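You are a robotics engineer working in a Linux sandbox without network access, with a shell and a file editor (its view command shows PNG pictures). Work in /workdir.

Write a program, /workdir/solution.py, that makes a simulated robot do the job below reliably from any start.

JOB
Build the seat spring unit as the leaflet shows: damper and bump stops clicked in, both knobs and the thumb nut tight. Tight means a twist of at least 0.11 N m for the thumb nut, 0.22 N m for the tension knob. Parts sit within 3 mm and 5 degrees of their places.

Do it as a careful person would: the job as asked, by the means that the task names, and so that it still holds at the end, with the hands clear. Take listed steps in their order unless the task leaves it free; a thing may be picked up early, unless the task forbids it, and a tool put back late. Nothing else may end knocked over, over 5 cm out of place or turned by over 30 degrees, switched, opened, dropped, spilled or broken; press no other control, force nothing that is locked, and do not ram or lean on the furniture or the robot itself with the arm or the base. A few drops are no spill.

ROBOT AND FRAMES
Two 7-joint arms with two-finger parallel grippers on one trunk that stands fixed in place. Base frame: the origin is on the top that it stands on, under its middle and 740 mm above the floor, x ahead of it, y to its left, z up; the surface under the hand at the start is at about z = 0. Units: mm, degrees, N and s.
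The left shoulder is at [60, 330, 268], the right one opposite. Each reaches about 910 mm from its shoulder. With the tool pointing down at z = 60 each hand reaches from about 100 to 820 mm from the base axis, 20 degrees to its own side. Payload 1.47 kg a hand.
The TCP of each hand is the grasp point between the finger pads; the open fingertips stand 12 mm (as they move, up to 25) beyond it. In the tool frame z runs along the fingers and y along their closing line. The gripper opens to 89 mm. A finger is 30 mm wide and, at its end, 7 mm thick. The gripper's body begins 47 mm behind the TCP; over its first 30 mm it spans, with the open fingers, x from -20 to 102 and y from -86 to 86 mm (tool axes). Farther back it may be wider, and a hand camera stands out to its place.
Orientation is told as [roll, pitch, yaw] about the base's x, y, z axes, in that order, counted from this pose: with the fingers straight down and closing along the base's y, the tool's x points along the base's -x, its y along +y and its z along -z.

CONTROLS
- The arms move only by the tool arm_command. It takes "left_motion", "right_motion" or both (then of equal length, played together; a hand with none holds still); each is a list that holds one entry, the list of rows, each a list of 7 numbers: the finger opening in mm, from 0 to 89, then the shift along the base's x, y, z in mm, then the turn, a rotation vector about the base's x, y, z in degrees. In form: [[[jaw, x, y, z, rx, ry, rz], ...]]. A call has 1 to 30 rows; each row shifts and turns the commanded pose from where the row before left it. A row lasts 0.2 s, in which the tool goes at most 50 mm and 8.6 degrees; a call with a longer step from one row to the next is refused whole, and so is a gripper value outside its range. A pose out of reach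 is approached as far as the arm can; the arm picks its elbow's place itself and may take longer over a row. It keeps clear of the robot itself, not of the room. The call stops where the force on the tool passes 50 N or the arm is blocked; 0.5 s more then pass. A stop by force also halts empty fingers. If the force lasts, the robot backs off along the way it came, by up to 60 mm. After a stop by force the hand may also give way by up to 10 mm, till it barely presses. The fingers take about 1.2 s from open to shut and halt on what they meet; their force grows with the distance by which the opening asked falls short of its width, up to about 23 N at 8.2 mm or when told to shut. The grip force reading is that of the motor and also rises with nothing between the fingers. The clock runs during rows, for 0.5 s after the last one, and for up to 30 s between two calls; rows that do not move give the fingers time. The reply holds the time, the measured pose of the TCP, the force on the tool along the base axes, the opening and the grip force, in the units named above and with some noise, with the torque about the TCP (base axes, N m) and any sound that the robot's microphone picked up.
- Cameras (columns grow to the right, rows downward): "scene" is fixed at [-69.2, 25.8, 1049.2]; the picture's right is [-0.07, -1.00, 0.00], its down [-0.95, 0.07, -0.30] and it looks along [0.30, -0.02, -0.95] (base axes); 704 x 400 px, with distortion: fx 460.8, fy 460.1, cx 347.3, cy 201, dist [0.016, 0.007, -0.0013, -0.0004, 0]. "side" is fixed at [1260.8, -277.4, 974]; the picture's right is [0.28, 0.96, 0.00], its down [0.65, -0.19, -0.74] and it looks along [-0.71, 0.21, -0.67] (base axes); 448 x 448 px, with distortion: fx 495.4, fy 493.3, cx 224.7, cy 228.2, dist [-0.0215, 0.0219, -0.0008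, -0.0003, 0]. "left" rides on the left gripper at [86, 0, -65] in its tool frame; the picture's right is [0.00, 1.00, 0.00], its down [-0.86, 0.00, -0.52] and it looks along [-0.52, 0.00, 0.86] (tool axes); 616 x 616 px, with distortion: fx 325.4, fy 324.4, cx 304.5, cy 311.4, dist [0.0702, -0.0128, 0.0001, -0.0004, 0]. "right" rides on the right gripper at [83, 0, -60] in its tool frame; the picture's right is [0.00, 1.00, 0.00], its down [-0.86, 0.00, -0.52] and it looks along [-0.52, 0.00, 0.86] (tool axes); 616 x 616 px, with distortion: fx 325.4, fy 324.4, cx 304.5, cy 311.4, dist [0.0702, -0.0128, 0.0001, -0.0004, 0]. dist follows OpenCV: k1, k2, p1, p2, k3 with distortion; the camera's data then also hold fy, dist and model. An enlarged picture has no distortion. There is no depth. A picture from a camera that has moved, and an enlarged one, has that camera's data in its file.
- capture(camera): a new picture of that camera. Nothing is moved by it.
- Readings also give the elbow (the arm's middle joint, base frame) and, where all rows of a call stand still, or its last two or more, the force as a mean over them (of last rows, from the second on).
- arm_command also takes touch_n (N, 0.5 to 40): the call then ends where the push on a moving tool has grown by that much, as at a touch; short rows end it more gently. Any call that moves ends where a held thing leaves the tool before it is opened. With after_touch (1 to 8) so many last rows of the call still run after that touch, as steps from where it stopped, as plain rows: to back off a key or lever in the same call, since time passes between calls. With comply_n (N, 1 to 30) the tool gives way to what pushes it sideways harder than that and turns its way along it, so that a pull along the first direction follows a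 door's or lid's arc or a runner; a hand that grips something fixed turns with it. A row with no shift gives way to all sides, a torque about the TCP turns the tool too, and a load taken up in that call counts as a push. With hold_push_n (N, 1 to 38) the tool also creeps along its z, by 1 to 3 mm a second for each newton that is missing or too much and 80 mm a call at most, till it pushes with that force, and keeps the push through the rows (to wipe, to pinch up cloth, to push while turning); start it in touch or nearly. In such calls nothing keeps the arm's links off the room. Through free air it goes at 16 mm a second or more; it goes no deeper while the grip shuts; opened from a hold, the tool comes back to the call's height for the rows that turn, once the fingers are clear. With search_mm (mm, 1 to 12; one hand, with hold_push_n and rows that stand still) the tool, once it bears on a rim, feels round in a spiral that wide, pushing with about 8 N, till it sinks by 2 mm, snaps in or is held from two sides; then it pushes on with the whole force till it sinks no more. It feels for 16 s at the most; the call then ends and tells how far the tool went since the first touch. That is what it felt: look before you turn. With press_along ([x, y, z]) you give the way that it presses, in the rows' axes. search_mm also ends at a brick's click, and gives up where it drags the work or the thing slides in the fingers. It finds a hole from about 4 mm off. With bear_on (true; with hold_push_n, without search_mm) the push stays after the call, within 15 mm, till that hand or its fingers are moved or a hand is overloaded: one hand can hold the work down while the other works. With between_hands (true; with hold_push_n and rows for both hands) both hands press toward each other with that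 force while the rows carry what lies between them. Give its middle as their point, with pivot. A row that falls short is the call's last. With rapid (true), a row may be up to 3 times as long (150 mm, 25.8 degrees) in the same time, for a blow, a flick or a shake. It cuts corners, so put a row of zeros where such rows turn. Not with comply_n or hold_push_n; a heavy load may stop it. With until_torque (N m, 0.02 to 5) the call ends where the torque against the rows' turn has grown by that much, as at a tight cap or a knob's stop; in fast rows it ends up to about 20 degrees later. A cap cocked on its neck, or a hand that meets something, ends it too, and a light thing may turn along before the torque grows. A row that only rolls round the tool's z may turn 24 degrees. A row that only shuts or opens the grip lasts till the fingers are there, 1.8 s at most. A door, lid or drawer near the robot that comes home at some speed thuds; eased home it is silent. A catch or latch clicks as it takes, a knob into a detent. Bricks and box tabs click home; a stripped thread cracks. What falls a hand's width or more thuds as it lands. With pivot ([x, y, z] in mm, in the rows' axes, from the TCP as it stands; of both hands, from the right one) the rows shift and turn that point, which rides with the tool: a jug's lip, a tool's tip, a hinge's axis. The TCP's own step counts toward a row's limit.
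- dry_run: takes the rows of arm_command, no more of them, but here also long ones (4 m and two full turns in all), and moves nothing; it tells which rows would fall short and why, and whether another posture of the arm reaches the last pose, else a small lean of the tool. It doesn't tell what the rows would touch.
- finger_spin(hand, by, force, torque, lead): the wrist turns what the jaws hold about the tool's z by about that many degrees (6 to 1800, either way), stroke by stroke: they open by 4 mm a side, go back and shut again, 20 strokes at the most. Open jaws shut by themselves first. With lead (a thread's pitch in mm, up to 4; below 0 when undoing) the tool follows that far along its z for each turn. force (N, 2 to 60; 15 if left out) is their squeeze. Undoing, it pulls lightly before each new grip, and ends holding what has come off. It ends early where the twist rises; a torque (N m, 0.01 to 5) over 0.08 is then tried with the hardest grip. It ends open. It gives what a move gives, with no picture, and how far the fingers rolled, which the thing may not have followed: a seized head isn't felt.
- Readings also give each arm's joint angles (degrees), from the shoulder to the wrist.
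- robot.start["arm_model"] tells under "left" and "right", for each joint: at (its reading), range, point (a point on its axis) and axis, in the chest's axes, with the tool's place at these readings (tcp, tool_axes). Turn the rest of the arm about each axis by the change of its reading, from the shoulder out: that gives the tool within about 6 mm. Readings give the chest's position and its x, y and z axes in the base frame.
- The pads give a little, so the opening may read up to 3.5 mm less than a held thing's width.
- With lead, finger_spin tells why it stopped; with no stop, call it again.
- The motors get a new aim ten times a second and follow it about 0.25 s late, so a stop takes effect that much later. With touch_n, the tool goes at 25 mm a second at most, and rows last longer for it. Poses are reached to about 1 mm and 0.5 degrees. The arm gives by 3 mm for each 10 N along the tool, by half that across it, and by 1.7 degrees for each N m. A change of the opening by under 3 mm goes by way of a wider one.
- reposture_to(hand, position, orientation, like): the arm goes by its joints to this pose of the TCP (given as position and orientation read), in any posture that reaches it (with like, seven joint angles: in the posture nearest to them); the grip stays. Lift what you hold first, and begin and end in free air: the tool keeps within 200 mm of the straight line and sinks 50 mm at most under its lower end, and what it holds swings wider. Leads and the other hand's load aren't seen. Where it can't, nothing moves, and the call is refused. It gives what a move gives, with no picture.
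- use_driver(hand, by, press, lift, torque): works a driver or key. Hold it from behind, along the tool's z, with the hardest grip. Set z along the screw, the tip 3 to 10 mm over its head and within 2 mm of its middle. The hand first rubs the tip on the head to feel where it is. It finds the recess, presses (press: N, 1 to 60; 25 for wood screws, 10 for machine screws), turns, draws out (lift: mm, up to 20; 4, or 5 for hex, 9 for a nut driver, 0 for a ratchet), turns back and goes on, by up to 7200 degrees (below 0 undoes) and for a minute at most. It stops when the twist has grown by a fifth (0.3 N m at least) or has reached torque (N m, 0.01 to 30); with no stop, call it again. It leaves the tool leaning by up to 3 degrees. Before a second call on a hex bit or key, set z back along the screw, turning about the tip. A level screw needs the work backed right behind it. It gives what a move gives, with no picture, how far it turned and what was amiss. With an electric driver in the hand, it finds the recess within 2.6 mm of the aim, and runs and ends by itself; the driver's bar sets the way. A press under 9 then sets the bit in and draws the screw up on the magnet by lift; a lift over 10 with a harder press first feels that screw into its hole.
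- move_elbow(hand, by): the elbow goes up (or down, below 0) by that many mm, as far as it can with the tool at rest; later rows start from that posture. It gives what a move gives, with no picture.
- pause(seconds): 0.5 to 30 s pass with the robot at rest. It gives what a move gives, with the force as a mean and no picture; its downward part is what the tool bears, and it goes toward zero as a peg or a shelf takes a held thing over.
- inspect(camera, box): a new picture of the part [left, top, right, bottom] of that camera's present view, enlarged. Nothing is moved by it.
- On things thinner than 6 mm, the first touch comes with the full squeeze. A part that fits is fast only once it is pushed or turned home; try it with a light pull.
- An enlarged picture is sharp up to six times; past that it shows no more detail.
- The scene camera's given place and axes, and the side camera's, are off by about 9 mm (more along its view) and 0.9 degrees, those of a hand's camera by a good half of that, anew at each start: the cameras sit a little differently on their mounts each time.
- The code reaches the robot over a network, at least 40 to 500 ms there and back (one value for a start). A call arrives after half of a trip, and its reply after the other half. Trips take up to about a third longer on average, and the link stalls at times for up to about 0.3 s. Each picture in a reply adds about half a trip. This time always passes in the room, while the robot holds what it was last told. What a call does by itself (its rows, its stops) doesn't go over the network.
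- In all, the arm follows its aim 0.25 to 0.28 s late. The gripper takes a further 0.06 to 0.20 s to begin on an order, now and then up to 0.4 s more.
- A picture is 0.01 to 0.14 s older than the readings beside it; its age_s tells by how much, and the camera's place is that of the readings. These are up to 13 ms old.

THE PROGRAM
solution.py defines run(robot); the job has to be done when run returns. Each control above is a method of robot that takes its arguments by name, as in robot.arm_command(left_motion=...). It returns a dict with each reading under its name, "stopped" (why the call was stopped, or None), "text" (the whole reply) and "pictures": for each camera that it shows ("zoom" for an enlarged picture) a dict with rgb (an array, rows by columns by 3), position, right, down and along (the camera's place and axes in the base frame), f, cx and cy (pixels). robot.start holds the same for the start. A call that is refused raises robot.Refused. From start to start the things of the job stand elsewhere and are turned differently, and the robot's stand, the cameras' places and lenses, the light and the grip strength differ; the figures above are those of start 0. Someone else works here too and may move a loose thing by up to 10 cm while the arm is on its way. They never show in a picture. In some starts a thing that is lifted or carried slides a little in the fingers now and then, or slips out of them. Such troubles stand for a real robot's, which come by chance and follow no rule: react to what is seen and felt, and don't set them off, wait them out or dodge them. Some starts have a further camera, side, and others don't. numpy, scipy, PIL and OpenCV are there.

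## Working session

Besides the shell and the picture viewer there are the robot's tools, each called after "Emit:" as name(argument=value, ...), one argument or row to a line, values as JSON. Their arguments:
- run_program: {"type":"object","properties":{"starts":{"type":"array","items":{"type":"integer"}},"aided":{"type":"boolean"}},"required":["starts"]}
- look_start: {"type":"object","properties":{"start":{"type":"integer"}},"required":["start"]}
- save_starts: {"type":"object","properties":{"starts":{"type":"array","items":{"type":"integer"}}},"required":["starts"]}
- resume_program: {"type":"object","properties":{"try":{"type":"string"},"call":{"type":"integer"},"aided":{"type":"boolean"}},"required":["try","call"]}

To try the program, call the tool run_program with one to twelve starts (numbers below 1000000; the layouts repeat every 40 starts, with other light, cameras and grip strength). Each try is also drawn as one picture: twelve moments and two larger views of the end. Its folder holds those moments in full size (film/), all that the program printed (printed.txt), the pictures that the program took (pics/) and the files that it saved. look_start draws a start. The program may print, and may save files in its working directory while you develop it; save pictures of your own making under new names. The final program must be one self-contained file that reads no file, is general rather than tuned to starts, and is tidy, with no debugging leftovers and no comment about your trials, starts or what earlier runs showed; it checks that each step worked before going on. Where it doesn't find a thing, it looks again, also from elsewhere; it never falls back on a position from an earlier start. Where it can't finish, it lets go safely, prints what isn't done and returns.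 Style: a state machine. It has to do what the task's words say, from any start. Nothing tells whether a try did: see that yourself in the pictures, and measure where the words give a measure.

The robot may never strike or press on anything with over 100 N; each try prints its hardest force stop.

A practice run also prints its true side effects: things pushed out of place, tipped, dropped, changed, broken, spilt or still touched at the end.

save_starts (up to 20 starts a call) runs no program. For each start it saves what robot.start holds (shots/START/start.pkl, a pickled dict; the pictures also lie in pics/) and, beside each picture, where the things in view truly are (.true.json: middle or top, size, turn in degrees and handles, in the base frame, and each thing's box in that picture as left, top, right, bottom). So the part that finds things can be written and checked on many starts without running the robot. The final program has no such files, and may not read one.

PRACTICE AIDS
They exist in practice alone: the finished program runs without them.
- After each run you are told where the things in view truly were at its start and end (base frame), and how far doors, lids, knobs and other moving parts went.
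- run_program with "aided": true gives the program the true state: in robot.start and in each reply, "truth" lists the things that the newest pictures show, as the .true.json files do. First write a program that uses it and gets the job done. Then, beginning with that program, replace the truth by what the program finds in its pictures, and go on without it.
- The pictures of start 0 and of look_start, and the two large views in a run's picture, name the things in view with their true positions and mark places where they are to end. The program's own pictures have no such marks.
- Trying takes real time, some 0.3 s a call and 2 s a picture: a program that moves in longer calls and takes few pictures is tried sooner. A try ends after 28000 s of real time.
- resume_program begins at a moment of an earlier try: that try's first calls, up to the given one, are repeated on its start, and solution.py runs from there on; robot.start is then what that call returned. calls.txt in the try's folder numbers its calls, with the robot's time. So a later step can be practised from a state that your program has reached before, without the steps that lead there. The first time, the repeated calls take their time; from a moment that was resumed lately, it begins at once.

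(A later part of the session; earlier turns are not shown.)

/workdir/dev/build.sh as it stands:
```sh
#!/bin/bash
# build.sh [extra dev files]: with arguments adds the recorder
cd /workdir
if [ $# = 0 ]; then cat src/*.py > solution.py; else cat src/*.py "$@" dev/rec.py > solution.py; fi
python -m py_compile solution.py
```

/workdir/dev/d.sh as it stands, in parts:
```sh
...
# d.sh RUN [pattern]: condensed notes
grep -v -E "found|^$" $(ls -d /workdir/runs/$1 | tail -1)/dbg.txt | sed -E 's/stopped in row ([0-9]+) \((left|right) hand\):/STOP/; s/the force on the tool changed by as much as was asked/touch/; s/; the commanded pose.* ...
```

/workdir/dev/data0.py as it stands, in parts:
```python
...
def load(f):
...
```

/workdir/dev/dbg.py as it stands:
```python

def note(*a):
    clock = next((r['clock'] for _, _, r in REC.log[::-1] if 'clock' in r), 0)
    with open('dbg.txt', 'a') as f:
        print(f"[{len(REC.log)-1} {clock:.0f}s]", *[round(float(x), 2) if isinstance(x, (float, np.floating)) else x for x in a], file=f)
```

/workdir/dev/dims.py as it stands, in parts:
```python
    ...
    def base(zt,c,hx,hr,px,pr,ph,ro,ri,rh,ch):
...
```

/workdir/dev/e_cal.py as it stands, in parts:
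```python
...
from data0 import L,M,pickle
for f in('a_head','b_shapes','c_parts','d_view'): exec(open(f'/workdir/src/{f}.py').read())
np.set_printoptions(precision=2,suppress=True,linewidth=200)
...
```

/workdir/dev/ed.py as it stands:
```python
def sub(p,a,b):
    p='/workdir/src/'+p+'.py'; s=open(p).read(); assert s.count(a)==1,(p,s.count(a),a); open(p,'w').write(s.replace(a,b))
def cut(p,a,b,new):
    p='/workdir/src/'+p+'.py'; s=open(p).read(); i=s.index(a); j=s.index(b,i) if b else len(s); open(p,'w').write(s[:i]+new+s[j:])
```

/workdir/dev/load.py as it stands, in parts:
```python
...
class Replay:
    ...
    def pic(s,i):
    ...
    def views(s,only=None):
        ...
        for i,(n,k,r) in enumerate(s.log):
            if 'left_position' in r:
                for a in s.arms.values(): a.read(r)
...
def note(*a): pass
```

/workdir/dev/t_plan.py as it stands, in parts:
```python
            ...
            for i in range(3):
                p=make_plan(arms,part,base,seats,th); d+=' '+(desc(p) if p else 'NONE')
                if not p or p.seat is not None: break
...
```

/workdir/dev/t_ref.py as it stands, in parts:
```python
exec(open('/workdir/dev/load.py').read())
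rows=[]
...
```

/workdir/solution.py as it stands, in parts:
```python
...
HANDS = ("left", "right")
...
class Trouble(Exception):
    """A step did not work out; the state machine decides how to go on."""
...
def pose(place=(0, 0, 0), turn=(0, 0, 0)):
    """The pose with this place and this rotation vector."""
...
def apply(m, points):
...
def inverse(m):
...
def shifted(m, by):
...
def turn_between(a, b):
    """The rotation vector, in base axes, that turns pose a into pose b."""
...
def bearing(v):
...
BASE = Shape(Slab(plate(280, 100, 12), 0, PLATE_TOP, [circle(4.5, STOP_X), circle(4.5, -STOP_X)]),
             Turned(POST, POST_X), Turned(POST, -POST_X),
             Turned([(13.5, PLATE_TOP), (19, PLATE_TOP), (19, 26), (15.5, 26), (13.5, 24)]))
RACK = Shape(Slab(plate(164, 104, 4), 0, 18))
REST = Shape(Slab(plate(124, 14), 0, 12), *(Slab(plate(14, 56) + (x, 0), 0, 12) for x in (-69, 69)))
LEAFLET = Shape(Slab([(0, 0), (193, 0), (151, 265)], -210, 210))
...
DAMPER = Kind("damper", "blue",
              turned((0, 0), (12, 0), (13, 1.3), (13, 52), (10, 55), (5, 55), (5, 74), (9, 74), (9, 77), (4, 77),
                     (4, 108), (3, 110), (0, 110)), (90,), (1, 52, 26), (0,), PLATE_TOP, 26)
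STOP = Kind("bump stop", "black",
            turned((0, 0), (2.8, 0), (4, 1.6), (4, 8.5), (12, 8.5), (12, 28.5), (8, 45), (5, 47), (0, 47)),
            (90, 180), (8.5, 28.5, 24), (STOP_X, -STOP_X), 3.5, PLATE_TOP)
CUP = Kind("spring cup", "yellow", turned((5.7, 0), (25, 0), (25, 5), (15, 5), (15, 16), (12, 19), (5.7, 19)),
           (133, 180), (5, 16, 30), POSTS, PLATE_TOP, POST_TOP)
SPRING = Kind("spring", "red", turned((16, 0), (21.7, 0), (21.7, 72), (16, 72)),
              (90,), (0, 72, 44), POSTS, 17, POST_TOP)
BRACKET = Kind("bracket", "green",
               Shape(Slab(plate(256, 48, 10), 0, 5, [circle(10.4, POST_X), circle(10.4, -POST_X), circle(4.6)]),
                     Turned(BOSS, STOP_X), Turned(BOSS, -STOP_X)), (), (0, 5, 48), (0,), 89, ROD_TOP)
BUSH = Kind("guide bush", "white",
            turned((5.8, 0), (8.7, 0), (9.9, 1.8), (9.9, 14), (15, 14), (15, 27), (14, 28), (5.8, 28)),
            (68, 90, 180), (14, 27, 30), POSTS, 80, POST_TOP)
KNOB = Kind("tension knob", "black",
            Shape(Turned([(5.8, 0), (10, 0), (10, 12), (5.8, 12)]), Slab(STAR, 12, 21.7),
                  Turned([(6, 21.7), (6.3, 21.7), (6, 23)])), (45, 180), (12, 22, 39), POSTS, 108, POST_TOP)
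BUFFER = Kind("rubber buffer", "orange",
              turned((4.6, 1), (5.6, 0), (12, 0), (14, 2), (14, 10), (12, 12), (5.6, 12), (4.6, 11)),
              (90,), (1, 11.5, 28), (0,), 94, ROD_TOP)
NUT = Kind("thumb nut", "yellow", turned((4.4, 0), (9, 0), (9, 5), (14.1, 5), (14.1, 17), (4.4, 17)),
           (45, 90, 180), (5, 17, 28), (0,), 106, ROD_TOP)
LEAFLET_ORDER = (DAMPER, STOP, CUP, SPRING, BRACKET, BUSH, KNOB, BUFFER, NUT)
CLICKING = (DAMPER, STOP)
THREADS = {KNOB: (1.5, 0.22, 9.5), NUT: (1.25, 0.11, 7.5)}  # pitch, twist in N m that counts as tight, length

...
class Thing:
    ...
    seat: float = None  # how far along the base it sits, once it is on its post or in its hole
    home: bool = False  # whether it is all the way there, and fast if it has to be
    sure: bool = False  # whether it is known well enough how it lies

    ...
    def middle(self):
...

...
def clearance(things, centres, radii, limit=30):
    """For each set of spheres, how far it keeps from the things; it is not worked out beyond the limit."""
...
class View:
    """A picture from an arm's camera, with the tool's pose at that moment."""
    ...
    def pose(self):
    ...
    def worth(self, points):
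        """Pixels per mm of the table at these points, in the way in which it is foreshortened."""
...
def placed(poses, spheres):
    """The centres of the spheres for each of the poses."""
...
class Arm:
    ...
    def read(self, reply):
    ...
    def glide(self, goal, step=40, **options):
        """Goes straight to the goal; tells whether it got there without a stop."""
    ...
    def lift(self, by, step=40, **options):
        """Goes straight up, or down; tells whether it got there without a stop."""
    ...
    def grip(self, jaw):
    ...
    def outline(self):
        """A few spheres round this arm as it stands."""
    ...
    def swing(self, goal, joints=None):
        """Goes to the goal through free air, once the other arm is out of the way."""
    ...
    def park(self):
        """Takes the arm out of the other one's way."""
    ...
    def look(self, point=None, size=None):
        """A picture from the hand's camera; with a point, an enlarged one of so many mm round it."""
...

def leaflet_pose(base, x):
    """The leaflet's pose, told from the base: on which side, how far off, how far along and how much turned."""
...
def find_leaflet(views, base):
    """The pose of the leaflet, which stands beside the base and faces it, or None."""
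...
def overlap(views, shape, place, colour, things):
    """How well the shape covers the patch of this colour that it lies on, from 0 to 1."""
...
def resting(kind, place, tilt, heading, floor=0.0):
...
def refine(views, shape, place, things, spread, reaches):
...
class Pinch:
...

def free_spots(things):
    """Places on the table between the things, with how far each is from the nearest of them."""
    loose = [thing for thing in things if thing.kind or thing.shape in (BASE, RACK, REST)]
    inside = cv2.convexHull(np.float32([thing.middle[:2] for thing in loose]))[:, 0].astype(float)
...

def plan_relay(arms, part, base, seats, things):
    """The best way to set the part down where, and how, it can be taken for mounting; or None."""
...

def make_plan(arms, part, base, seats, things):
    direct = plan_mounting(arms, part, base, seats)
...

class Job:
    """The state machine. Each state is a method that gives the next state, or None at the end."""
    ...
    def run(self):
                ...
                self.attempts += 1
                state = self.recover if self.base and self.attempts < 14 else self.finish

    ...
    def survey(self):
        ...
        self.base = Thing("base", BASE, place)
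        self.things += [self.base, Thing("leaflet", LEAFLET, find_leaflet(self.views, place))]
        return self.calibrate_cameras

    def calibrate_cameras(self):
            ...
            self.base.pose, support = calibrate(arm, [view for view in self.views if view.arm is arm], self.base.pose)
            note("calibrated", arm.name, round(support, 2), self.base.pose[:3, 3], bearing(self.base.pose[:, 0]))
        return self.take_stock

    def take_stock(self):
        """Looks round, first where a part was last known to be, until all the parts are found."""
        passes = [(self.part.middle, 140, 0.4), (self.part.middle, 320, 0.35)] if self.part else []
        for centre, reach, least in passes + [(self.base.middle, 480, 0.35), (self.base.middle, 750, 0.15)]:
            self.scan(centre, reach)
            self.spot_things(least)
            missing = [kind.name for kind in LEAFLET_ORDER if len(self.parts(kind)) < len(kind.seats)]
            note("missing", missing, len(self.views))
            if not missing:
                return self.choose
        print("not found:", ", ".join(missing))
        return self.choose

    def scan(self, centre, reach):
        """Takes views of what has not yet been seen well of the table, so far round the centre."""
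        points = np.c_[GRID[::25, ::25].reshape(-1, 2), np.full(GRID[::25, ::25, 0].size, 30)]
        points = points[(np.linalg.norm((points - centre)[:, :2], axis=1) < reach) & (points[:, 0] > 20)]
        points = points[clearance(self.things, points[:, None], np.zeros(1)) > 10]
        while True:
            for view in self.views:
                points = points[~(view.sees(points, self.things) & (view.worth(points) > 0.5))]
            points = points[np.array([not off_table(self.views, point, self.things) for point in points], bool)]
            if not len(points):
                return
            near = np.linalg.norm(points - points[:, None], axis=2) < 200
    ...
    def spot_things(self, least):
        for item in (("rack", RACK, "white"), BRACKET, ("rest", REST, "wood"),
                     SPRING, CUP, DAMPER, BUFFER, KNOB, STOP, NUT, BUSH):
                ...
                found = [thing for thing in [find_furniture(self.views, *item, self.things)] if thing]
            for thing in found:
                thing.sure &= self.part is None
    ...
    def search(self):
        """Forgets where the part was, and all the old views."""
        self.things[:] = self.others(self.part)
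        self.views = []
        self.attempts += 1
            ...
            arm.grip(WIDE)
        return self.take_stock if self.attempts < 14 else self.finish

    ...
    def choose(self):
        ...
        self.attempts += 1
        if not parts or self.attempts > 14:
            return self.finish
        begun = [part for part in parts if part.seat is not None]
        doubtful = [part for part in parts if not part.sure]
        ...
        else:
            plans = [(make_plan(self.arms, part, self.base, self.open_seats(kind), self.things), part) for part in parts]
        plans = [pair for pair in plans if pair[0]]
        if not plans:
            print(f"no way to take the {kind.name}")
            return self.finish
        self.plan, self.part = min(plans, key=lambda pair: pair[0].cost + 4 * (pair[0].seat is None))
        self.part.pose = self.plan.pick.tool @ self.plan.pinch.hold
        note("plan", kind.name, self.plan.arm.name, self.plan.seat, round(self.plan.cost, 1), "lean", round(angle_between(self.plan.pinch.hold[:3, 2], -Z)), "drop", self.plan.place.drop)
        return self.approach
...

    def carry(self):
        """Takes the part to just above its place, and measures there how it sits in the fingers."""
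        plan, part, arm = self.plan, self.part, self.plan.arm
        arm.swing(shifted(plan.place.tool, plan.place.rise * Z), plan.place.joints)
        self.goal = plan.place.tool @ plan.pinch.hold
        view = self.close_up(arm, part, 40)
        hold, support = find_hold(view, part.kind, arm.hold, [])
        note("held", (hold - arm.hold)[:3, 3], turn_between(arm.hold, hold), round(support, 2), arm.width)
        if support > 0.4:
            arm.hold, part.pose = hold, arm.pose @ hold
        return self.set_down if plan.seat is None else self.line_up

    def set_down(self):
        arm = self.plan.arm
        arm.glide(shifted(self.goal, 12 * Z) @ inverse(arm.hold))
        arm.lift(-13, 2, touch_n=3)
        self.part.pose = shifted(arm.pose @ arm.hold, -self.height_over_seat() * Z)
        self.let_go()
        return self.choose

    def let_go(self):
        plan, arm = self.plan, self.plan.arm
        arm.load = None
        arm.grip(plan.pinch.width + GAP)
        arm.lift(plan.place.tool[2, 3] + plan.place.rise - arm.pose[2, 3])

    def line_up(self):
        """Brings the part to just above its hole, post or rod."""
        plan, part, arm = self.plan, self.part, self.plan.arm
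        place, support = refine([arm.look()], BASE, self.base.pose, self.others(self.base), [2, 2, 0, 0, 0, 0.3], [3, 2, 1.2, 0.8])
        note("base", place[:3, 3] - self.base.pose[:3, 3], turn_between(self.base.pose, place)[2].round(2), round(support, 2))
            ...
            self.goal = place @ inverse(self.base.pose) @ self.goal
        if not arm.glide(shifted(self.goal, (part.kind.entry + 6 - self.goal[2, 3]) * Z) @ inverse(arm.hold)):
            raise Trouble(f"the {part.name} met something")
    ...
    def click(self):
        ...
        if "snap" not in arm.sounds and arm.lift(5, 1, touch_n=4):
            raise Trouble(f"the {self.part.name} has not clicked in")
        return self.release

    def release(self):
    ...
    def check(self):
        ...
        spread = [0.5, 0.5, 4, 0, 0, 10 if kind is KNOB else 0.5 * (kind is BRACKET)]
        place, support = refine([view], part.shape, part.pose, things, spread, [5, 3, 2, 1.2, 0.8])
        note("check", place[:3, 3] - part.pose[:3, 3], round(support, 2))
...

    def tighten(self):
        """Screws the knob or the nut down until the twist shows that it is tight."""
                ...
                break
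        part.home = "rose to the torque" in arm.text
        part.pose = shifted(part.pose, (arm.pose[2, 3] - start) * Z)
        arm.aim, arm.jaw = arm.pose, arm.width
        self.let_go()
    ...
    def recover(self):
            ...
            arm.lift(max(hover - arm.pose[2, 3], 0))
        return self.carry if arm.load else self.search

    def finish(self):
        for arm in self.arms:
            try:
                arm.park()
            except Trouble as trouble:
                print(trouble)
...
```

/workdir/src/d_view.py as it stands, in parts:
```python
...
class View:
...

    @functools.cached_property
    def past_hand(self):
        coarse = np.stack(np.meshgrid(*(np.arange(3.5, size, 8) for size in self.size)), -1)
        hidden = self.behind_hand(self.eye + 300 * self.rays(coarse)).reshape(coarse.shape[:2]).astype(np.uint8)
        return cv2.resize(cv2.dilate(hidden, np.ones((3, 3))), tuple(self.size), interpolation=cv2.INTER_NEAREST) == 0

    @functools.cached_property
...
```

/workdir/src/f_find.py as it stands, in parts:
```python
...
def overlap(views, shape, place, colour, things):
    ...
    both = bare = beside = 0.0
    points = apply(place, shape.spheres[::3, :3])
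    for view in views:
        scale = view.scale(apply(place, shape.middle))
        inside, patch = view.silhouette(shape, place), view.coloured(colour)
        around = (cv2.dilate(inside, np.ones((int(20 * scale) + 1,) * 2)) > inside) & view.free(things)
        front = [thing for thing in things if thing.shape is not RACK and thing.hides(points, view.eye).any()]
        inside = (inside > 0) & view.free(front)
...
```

```bash
cd /workdir; cat > /tmp/e.py <<'E'
exec(open('/workdir/dev/ed.py').read())
sub('c_parts','''    home: bool = False  # whether it is all the way there, and fast if it has to be
''','''    fast: bool = False  # whether it has clicked in or is screwed tight
    home: bool = False  # whether it is all the way there, and fast if it has to be
''')
sub('c_parts','CLICKING = (DAMPER, STOP)\n','FURNITURE = {"rack": (RACK, "white"), "rest": (REST, "wood")}\nCLICKING = (DAMPER, STOP)\n')
sub('h_job','''        self.things += [self.base, Thing("leaflet", LEAFLET, find_leaflet(self.views, place))]
        return self.calibrate_cameras
''','''        self.things.append(self.base)
        self.spot_leaflet()
        return self.calibrate_cameras

    def spot_leaflet(self):
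        place = find_leaflet(self.views, self.base.pose)
        if place is not None:
            self.things[:] = [thing for thing in self.things if thing.shape is not LEAFLET] + [Thing("leaflet", LEAFLET, place)]
        note("leaflet", None if place is None else (apply(place, 96.5 * X), bearing(place[:, 0])))
''')
sub('h_job','''bearing(self.base.pose[:, 0]))
        return self.take_stock''','''bearing(self.base.pose[:, 0]))
        self.spot_leaflet()
        return self.take_stock''')
cut('h_job','    def take_stock(self):','    def scan(','''    def take_stock(self):
        """Looks round, first where a part was last known to be, until all the parts are found."""
        passes = [(self.part.middle, 140, 0.4), (self.part.middle, 320, 0.35)] if self.part else []
        for centre, reach, least in passes + [(self.base.middle, 480, 0.35), (self.base.middle, 750, 0.15)]:
            self.scan(centre, reach)
            self.forget_moved()
            self.spot_things(least)
            missing = [kind.name for kind in LEAFLET_ORDER if len(self.parts(kind)) < len(kind.seats)]
            note("missing", missing, len(self.views))
            if not missing:
                break
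        return self.choose

    def forget_moved(self):
        """Forgets the loose things that the views do not show where they were."""
        for thing in [thing for thing in self.things if thing.name in FURNITURE or thing.kind and thing.seat is None]:
            colour, others = thing.kind.colour if thing.kind else FURNITURE[thing.name][1], self.others(thing)
            top = apply(thing.pose, thing.shape.corners)[:, 2].max()
            views = [view for view in showing(self.views, np.r_[thing.middle[:2], top], others) if view.worth(thing.middle) > 0.5]
            if views and overlap(views, thing.shape, thing.pose, colour, others) < 0.2:
                note("forgot", thing.name, thing.middle)
                self.things[:] = others

''')
cut('h_job','        for item in (("rack"','            for thing in found:','''        for item in ("rack", BRACKET, "rest", SPRING, CUP, DAMPER, BUFFER, KNOB, STOP, NUT, BUSH):
            found = []
            if item not in FURNITURE:
                count = len(item.seats) - len(self.parts(item))
                blanks = [place for kind, place in self.blanks if kind is item]
                found = find_parts(self.views, item, count, self.things, blanks, least) if count else []
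            elif all(thing.name != item for thing in self.things):
                found = [thing for thing in [find_furniture(self.views, item, *FURNITURE[item], self.things)] if thing]
''')
sub('h_job','''        if not parts or self.attempts > 14:
            return self.finish
''','''        if not kind or self.attempts > PATIENCE:
            return self.finish
        if not parts:
            print(f"a {kind.name} is missing")
            self.part, self.blanks = None, []
            self.attempts += 5
            return self.search
''')
sub('h_job','''        if not plans:
            print(f"no way to take the {kind.name}")
            return self.finish
''','''        if not plans:
            print(f"no way to take the {kind.name}")
            self.part = parts[0]
            self.attempts += 5
            return self.search
''')
sub('h_job','''        return self.take_stock if self.attempts < 14 else self.finish''','''        return self.take_stock if self.attempts < PATIENCE else self.finish''')
sub('h_job','self.attempts < 14 else','self.attempts < PATIENCE else')
sub('h_job','class Job:','PATIENCE = 24  # how many attempts one part gets\n\n\nclass Job:')
sub('h_job','''the job

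PATIENCE''','''the job

PATIENCE''')
sub('h_job','''        self.things[:] = self.others(self.part)
        self.views = []''','''        self.things[:] = self.others(self.part) if self.part and not self.part.home else self.things
        self.views, self.plan = [], None''')
cut('h_job','    def carry(self):','    def set_down(','''    def carry(self):
        """Takes the part to just above its place, and measures there how it sits in the fingers."""
        plan, part, arm = self.plan, self.part, self.plan.arm
        arm.swing(shifted(plan.place.tool, plan.place.rise * Z), plan.place.joints)
        self.goal = plan.place.tool @ plan.pinch.hold
        view = self.close_up(arm, part, 40)
        hold, support = find_hold(view, part.kind, arm.hold, [])
        note("held", (hold - arm.hold)[:3, 3], turn_between(arm.hold, hold), round(support, 2), arm.width)
        if support > 0.4:
            arm.hold, part.pose = hold, arm.pose @ hold
        if np.linalg.norm(turn_between(arm.hold, plan.pinch.hold)) > 8:
            return self.adapt
        return self.set_down if plan.seat is None else self.line_up

    def adapt(self):
        """Finds a new way to the seat, or else to the table, for the part as it now sits in the fingers."""
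        plan, part, arm = self.plan, self.part, self.plan.arm
        pinch = Pinch(arm.hold, plan.pinch.width, 0)
        place = plan.seat is not None and seat_station(arm, part, pinch, self.base, plan.seat)
        if not place:
            plan.seat, place = None, table_station(arm, part, pinch, [arm])
        note("adapt", plan.seat, place and place.cost)
        self.attempts += 1
        if not place or self.attempts > PATIENCE:
            return self.finish
        plan.pinch, plan.place = pinch, place
        return self.carry

''')
cut('h_job','        place, support = refine([arm.look()], BASE','        if not arm.glide(shifted(self.goal, (part.kind.entry','''        place = refit_base(arm.look(), self.base.pose, assembly(self.things), self.things)
        change = place @ inverse(self.base.pose)
        note("base", place[:3, 3] - self.base.pose[:3, 3], turn_between(self.base.pose, place)[2].round(2))
        if abs(place - self.base.pose).max() > 4 or abs(turn_between(self.base.pose, place)[2]) > 2:
            for thing in assembly(self.things):
                thing.pose = change @ thing.pose
            return self.adapt
        self.goal = change @ self.goal
''')
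sub('h_job','''            raise Trouble(f"the {self.part.name} has not clicked in")
''','''            raise Trouble(f"the {self.part.name} has not clicked in")
        self.part.fast = True
''')
cut('h_job','        place, support = refine([view], part.shape, part.pose, things, spread, [5','    def tighten(','''        place, score = judged([view], kind, part.pose, things, spread, (5, 3, 2, 1.2, 0.8))
        note("check", place[:3, 3] - part.pose[:3, 3], round(score, 2))
        if score < 0.3:
            part.seat, part.fast = None, False
            return self.search
        rise = (place - part.pose)[2, 3]
        part.pose = shifted(place, (part.pose - place)[:3, 3] * [1, 1, abs(rise) < (5.5 if kind in (SPRING, KNOB) else 3)])
        part.home = part.pose[2, 3] < kind.height + 3 and (part.fast or kind not in (*CLICKING, *THREADS))
        if part.home:
            self.attempts = 0
        return self.choose

''')
sub('h_job','''        part.home = "rose to the torque" in arm.text
        part.pose = shifted(part.pose, (arm.pose[2, 3] - start) * Z)
''','''        part.fast = "rose to the torque" in arm.text
        part.pose = shifted(part.pose, max(arm.pose[2, 3] - start, part.kind.height - part.pose[2, 3]) * Z)
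''')
sub('h_job','''        return self.carry if arm.load else self.search

    def finish(self):
        for arm in self.arms:
            try:
                arm.park()
''','''        if arm.load:
            return self.carry
        if plan.seat is not None and np.linalg.norm((self.part.pose - plan.place.tool @ plan.pinch.hold)[:2, 3]) < 12:
            self.goal = plan.place.tool @ plan.pinch.hold
            return self.release  # it may have fallen into its place
        return self.search

    def finish(self):
        """Puts back what a hand still holds, takes the arms away and tells what is not done."""
        for arm in self.arms:
            try:
                if arm.load:
                    arm.swing(shifted(self.plan.pick.tool, self.plan.pick.rise * Z), self.plan.pick.joints)
                    arm.glide(self.plan.pick.tool, touch_n=4)
                    arm.load = None
                    arm.grip(self.plan.pinch.width + GAP)
                    arm.lift(self.plan.pick.rise)
                arm.park()
''')
cut('g_plan','def plan_relay(','def make_plan(','''def table_station(arm, part, pinch, takers):
    """The best way to set the part down on the table where one of the takers gets at it well, or None."""
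    kind, others, best = part.kind, [thing for thing in arm.things if thing is not part], None
    spots, gaps = free_spots(tuple((thing, thing.pose.tobytes()) for thing in others))

    def awkward(arm):
        return np.maximum(abs(np.linalg.norm((spots - arm.chain.shoulder)[:, :2], axis=1) - 450) - 130, 0) / 30

    costs = np.min([awkward(taker) for taker in takers], 0) + awkward(arm) / 3 + (90 - gaps) / 20
    costs += np.linalg.norm(spots - part.middle, axis=1) / 500
    ways = [(0, 3.0 * (kind is STOP))] + [(90, 8.0)] * (part.tilt > 60 and kind is not BRACKET)
    for k, (tilt, extra) in itertools.product(np.argsort(costs)[:12 if kind is BRACKET else 3], ways):
        if best and costs[k] + extra + 1 > best.cost:
            continue
        headings = range(0, 360, 30) if tilt else range(0, 180, 15) if kind is BRACKET else (0,)
        places = np.array([resting(kind, spots[k], tilt, heading) for heading in headings])
        places = places[clearance(others, placed(places, kind.shape.spheres), np.ones(1)) > 15]
        place = len(places) and station(arm, part, pinch, np.concatenate([spins(kind, p, True) for p in places]), 100)
        if place:
            place.cost += costs[k] + extra
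            best = cheaper(best, place)
    return best


def plan_relay(arms, part, base, seats):
    """The best way to set the part down where, and how, it can be taken for mounting; or None."""
    plain, best = families(part.kind)[0][0], None
    takers = [arm for arm in arms if any(seat_station(arm, part, plain, base, seat) for seat in seats)] or arms
    for least, pinch, arm in promising(arms, part.kind, spins(part.kind, part.pose, False)):
        if best and least + min(best.place.cost, 5) + 1 > best.cost:
            break
        pick = pick_station(arm, part, pinch)
        place = pick and table_station(arm, part, pinch, takers)
        best = cheaper(best, place and Plan(arm, pinch, pick, place, None))
    return best


''')
sub('g_plan','''def free_spots(things):
    """Places on the table between the things, with how far each is from the nearest of them."""
''','''@functools.lru_cache(1)
def free_spots(layout):
    """Places on the table between the things of the layout, with how far each is from the nearest of them."""
    things = [thing for thing, _ in layout]
''')
sub('g_plan','def make_plan(arms, part, base, seats, things):','def make_plan(arms, part, base, seats):')
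sub('g_plan','plan_relay(arms, part, base, seats, things)','plan_relay(arms, part, base, seats)')
sub('h_job','self.open_seats(kind), self.things), part)','self.open_seats(kind)), part)')
sub('f_find','def leaflet_pose(base, x):','''def refit_base(view, base, unit_parts, things):
    """The base's pose in this view: near where it was or, if it does not fit there, wherever it has been pushed."""
    fixed = [thing for thing in things if thing not in unit_parts]

    def fit(guess, spread, reaches):
        riders = [Thing(t.name, t.shape, guess @ inverse(base) @ t.pose) for t in unit_parts if t.shape is not BASE]
        return refine([view], BASE, guess, fixed + riders, spread, reaches)

    place, support = fit(base, [2, 2, 0, 0, 0, 0.3], [3, 2, 1.2, 0.8])
    note("base support", support)
    if support > 0.5:
        return place
    guesses = [slid(view, BASE, base @ pose(turn=yaw * Z), fixed, reach) for yaw in range(-30, 31, 3) for reach in (25, 110)]
    guesses = sorted(guesses, key=lambda pair: -pair[1])[:5]
    place, support = max((fit(guess, [6, 6, 0, 0, 0, 3], [8, 5, 3, 2, 1.2, 0.8]) for guess, _ in guesses), key=lambda pair: pair[1])
    return place if support > 0.6 else base


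def leaflet_pose(base, x):''')
E
python /tmp/e.py; sed -i 's/make_plan(arms,part,base,seats,th)/make_plan(arms,part,base,seats)/' dev/t_plan.py
cat >> dev/dbg.py <<'E'


SNAPS = []
def _snap(job, name):
    SNAPS.append(dict(call=len(REC.log) - 1, state=name, part=job.things.index(job.part) if job.part in job.things else None,
        things=[(t.name, t.pose.copy(), t.seat, t.home, t.sure, t.fast) for t in job.things], goal=job.goal, views=[v.call for v in job.views],
        arms=[(a.mount.copy(), np.array(a.white), a.hold, a.jaw, a.parked, a.load is not None) for a in job.arms]))
    if len(SNAPS) % 5 == 0 or name in ('finish', 'recover'): _pk.dump(SNAPS, open('snap.pkl', 'wb'))
def _wrap(name):
    f = getattr(Job, name)
    def g(self):
        _snap(self, name); return f(self)
    g.__name__ = name; setattr(Job, name, g)
for _n in 'take_stock look_over search choose approach pick carry adapt set_down line_up insert click release check tighten recover finish'.split(): _wrap(_n)
_vi = View.__init__
def _view_init(self, *a):
    _vi(self, *a); self.call = len(REC.log) - 1
View.__init__ = _view_init
E
cat > dev/skip.py <<'E'


def _skip(self):
    self.part.fast = self.part.home = True; self.attempts = 0
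    self.plan.arm.lift(self.plan.pick.rise)
    return self.choose
_skip.__name__ = 'tighten'
Job.tighten = _skip
E
cat >> dev/load.py <<'E'
def restore(run,call,state=None):
    """Job as it was at the last snapshot at or before this call; J.view(i) gives the view of call i."""
    R=Replay(run); S=[s for s in pickle.load(open(R.d+'/snap.pkl','rb')) if s['call']<=call and state in(None,s['state'])][-1]; J=Job(R)
    K={k.name:k for k in LEAFLET_ORDER}; SH=dict(base=BASE,leaflet=LEAFLET,rack=RACK,rest=REST); del J.things[4:]
    for n,p,seat,home,sure,fast in S['things'][4:]: J.things.append(Thing(n,K[n].shape if n in K else SH[n],p,K.get(n),seat,fast,home,sure))
    J.base=[t for t in J.things if t.name=='base'][0]; J.part=None if S['part'] is None else J.things[S['part']]; J.goal=S['goal']; J.R=R; J.S=S
    def at(i):
        r=[r for _,_,r in R.log[:i+1] if 'left_position' in r][-1]
        for a in J.arms: a.read(r); a.aim=a.pose; a.keep_out=a.outline()
    def view(i): at(i); return View(R.pic(i)[1],J.arms[HANDS.index(R.log[i][1]['camera'])])
    for a,(m,w,h,j,p,l) in zip(J.arms,S['arms']): a.mount,a.white,a.hold,a.jaw,a.parked=m,w,h,j,p
    J.view=view; J.views=[view(i) for i in S['views']]; at(S['call']); return J
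E
export OMP_NUM_THREADS=1; dev/build.sh dev/dbg.py dev/skip.py; python -m pyflakes solution.py 2>/dev/null | head; python dev/t_plan.py 0 24
```

```text
0 stop r 13.0(t70) > r 0.8(t0) | cup l 6.1(t38) | bracket l 9.0(t30) 35s
24 bracket l 8.1(t16) 19s
```

```bash
cd /workdir; cat > /tmp/k.py <<'E'
exec(open('/workdir/dev/load.py').read())
import re
for run in ('012_start30','012_start8'):
    R=Replay(run); J=Job(R); J.survey(); J.calibrate_cameras(); K={k.name:k for k in LEAFLET_ORDER}; cur=None; out=[]
    def view(i):
        r=[r for _,_,r in R.log[:i+1] if 'left_position' in r][-1]
        for a in J.arms: a.read(r)
        return View(R.pic(i)[1],J.arms[HANDS.index(R.log[i][1]['camera'])])
    for l in open(R.d+'/dbg.txt'):
        m=re.match(r'\[(\d+) \d+s\] plan (.*) (left|right) (-?\d+) ',l)
        if m: cur=(K[m[2]],int(m[4]))
        m=re.match(r'\[(\d+) \d+s\] check',l)
        if m:
            k,seat=cur; v=view(int(m[1])); old=[t for t in J.things if t.kind is k and t.seat==seat]
            for t in old: J.things.remove(t)
            P=J.base.pose@pose([seat,0,k.height+(THREADS[k][2] if k in THREADS and not old else 0)])
            sc=max((judged([v],k,P@pose(turn=a*Z),J.things,[.5,.5,4,0,0,10 if k is KNOB else .5*(k is BRACKET)],(5,3,2,1.2,.8)) for a in ((0,15,30,45) if k is KNOB else (0,))),key=lambda p:p[1])
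            out.append(f'{k.name.split()[-1]} {sc[1]:.2f} {sc[0][2,3]-P[2,3]:.1f}'); J.things.append(Thing(k.name,k.shape,P,k,seat))
    print(' | '.join(out))
E
OMP_NUM_THREADS=1 python /tmp/k.py
```

```text
damper 0.00 0.7 | stop 0.00 -1.7 | stop 0.00 -0.6 | cup 0.00 0.6 | cup 0.00 0.7 | spring 0.97 1.6 | spring 0.00 1.7 | bracket 0.70 -0.3 | bush 0.00 0.3 | bush 0.00 0.7 | knob 0.85 -3.1 | knob 0.86 -3.7 | knob 0.53 1.5 | knob 0.80 -3.5 | buffer 0.95 0.6 | nut 0.95 -0.2 | nut 0.94 0.1
damper 0.00 -0.2 | stop 0.00 -0.1 | stop 0.00 -0.4 | cup 0.00 0.2 | cup 0.00 0.6 | spring 0.98 1.2 | spring 0.00 1.5
```

```bash
cd /workdir; cat > /tmp/e.py <<'E'
exec(open('/workdir/dev/ed.py').read())
sub('b_shapes','''    @functools.cached_property
    def spheres(self):''','''    @functools.cached_property
    def pieces(self):
        return [Shape(solid) for solid in self.solids]

    @functools.cached_property
    def spheres(self):''')
sub('f_find','''    points = apply(place, shape.spheres[::3, :3])
    for view in views:
        scale = view.scale(apply(place, shape.middle))
''','''    points, middle = apply(place, shape.spheres[::3, :3]), apply(place, shape.middle)
    higher = [Thing(thing.name, piece, thing.pose) for thing in things for piece in thing.shape.pieces
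              if apply(thing.pose, piece.corners)[:, 2].max() > middle[2] + 2]
    for view in views:
        scale = view.scale(middle)
''')
sub('f_find','front = [thing for thing in things if thing.shape is not RACK and thing.hides(points, view.eye).any()]','front = [thing for thing in higher if thing.hides(points, view.eye).any()]')
E
python /tmp/e.py; OMP_NUM_THREADS=1 python /tmp/k.py; cat dev/t_parts.py | head -30; OMP_NUM_THREADS=1 python dev/t_parts.py 012_start30 2>&1 | tail -5 | cut -c1-400
```

```text
damper 0.93 0.7 | stop 0.70 -1.7 | stop 0.65 -0.6 | cup 0.97 0.6 | cup 0.97 0.7 | spring 0.96 1.6 | spring 0.92 1.7 | bracket 0.70 -0.3 | bush 0.67 0.3 | bush 0.94 0.7 | knob 0.85 -3.1 | knob 0.85 -3.7 | knob 0.83 -3.3 | knob 0.80 -3.5 | buffer 0.95 0.6 | nut 0.95 -0.2 | nut 0.94 0.1
damper 0.95 -0.2 | stop 0.77 -0.1 | stop 0.70 -0.4 | cup 0.97 0.2 | cup 0.97 0.6 | spring 0.96 1.2 | spring 0.96 1.5
import sys; sys.path.insert(0,'dev')
from load import *
TN={'spring':'coil spring','bracket':'seat bracket','rack':'parts rack','rest':'bracket rest'}
def note(*a): pass
def world(R,upto=None):
    V=R.views(); J=Job(R); 
    first=next((v.i for v in V if v.focal[0]>340),1e9) if upto is None else upto
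    V=[v for v in V if v.i<first]
    for v in V: v.arm=J.arms[HANDS.index(v.arm.name)]
    f=R.d+'/cache.pkl'
    if not os.path.exists(f):
        base=find_base(V[:4])
        for a in J.arms: base,s=calibrate(a,[v for v in V[:4] if v.arm is a],base)
        L=find_leaflet(V[:4],base)
        for a in J.arms: base,s=calibrate(a,[v for v in V if v.arm is a][:6],base)
        pickle.dump((base,L,[(a.mount,a.white) for a in J.arms]),open(f,'wb'))
    base,L,M=pickle.load(open(f,'rb'))
    for a,m in zip(J.arms,M): a.mount,a.white=m
    J.base=Thing('base',BASE,base); J.things+=[J.base,Thing('leaflet',LEAFLET,L)]; J.views=V
    return J
if __name__=='__main__':
  for n in sys.argv[1:]:
    R=Replay(n); J=world(R); T=TRUTH[R.layout]; t=time.time(); k=len(J.things); J.spot_things(.35); out=[]
    for p in J.things[k:]:
        d=min([(np.linalg.norm(p.middle[:2]-q['centre'][:2]),q['tilt']) for q in T if q['name']==TN.get(p.name,p.name)] or [(-1,0)]); tl=angle_between(p.pose[:3,2],Z)
        out.append(f"{p.name.split()[-1]} {getattr(p,'score',0):.2f} d{d[0]:.0f}"+(f' TILT{tl:.0f}/{d[1]:.0f}' if abs(tl-d[1])>8 else ''))
    print(n,len(out),' | '.join(out),f'{time.time()-t:.0f}s')
012_start30 16 rack 0.00 d-1 | bracket 0.76 d1 | rest 0.00 d-1 | spring 0.84 d0 | spring 0.81 d1 | cup 0.89 d0 | cup 0.89 d0 | damper 0.64 d0 | buffer 0.77 d1 | knob 0.69 d2 | knob 0.65 d0 | stop 0.74 d1 | stop 0.68 d1 | nut 0.80 d1 | bush 0.79 d0 | bush 0.77 d0 24s
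```

```bash
cd /workdir; wc -l src/*.py; cat dev/build.sh; cat dev/skip.py; cat dev/dbg.py; ls runs
```

```text
    74 src/a_head.py
   155 src/b_shapes.py
   108 src/c_parts.py
   217 src/d_view.py
   381 src/e_arm.py
   335 src/f_find.py
   277 src/g_plan.py
   442 src/h_job.py
  1989 total
#!/bin/bash
# build.sh [extra dev files]: with arguments adds the recorder
cd /workdir
if [ $# = 0 ]; then cat src/*.py > solution.py; else cat src/*.py "$@" dev/rec.py > solution.py; fi
python -m py_compile solution.py


def _skip(self):
    self.part.fast = self.part.home = True; self.attempts = 0
    self.plan.arm.lift(self.plan.pick.rise)
    return self.choose
_skip.__name__ = 'tighten'
Job.tighten = _skip

def note(*a):
    clock = next((r['clock'] for _, _, r in REC.log[::-1] if 'clock' in r), 0)
    with open('dbg.txt', 'a') as f:
        print(f"[{len(REC.log)-1} {clock:.0f}s]", *[round(float(x), 2) if isinstance(x, (float, np.floating)) else x for x in a], file=f)


SNAPS = []
def _snap(job, name):
    SNAPS.append(dict(call=len(REC.log) - 1, state=name, part=job.things.index(job.part) if job.part in job.things else None,
        things=[(t.name, t.pose.copy(), t.seat, t.home, t.sure, t.fast) for t in job.things], goal=job.goal, views=[v.call for v in job.views],
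        arms=[(a.mount.copy(), np.array(a.white), a.hold, a.jaw, a.parked, a.load is not None) for a in job.arms]))
    if len(SNAPS) % 5 == 0 or name in ('finish', 'recover'): _pk.dump(SNAPS, open('snap.pkl', 'wb'))
def _wrap(name):
    f = getattr(Job, name)
    def g(self):
        _snap(self, name); return f(self)
    g.__name__ = name; setattr(Job, name, g)
for _n in 'take_stock look_over search choose approach pick carry adapt set_down line_up insert click release check tighten recover finish'.split(): _wrap(_n)
_vi = View.__init__
def _view_init(self, *a):
    _vi(self, *a); self.call = len(REC.log) - 1
View.__init__ = _view_init
003_start0
004_start0
005_start0
006_start0
007_start40
007_start41
007_start42
007_start43
007_start44
007_start45
007_start46
007_start47
007_start48
007_start49
007_start50
007_start51
008_start13
008_start24
008_start30
008_start8
009_start24
009_start8
010_start13
010_start24
010_start8
011_start13
011_start24
011_start30
011_start8
012_start13
012_start24
012_start30
012_start8
```

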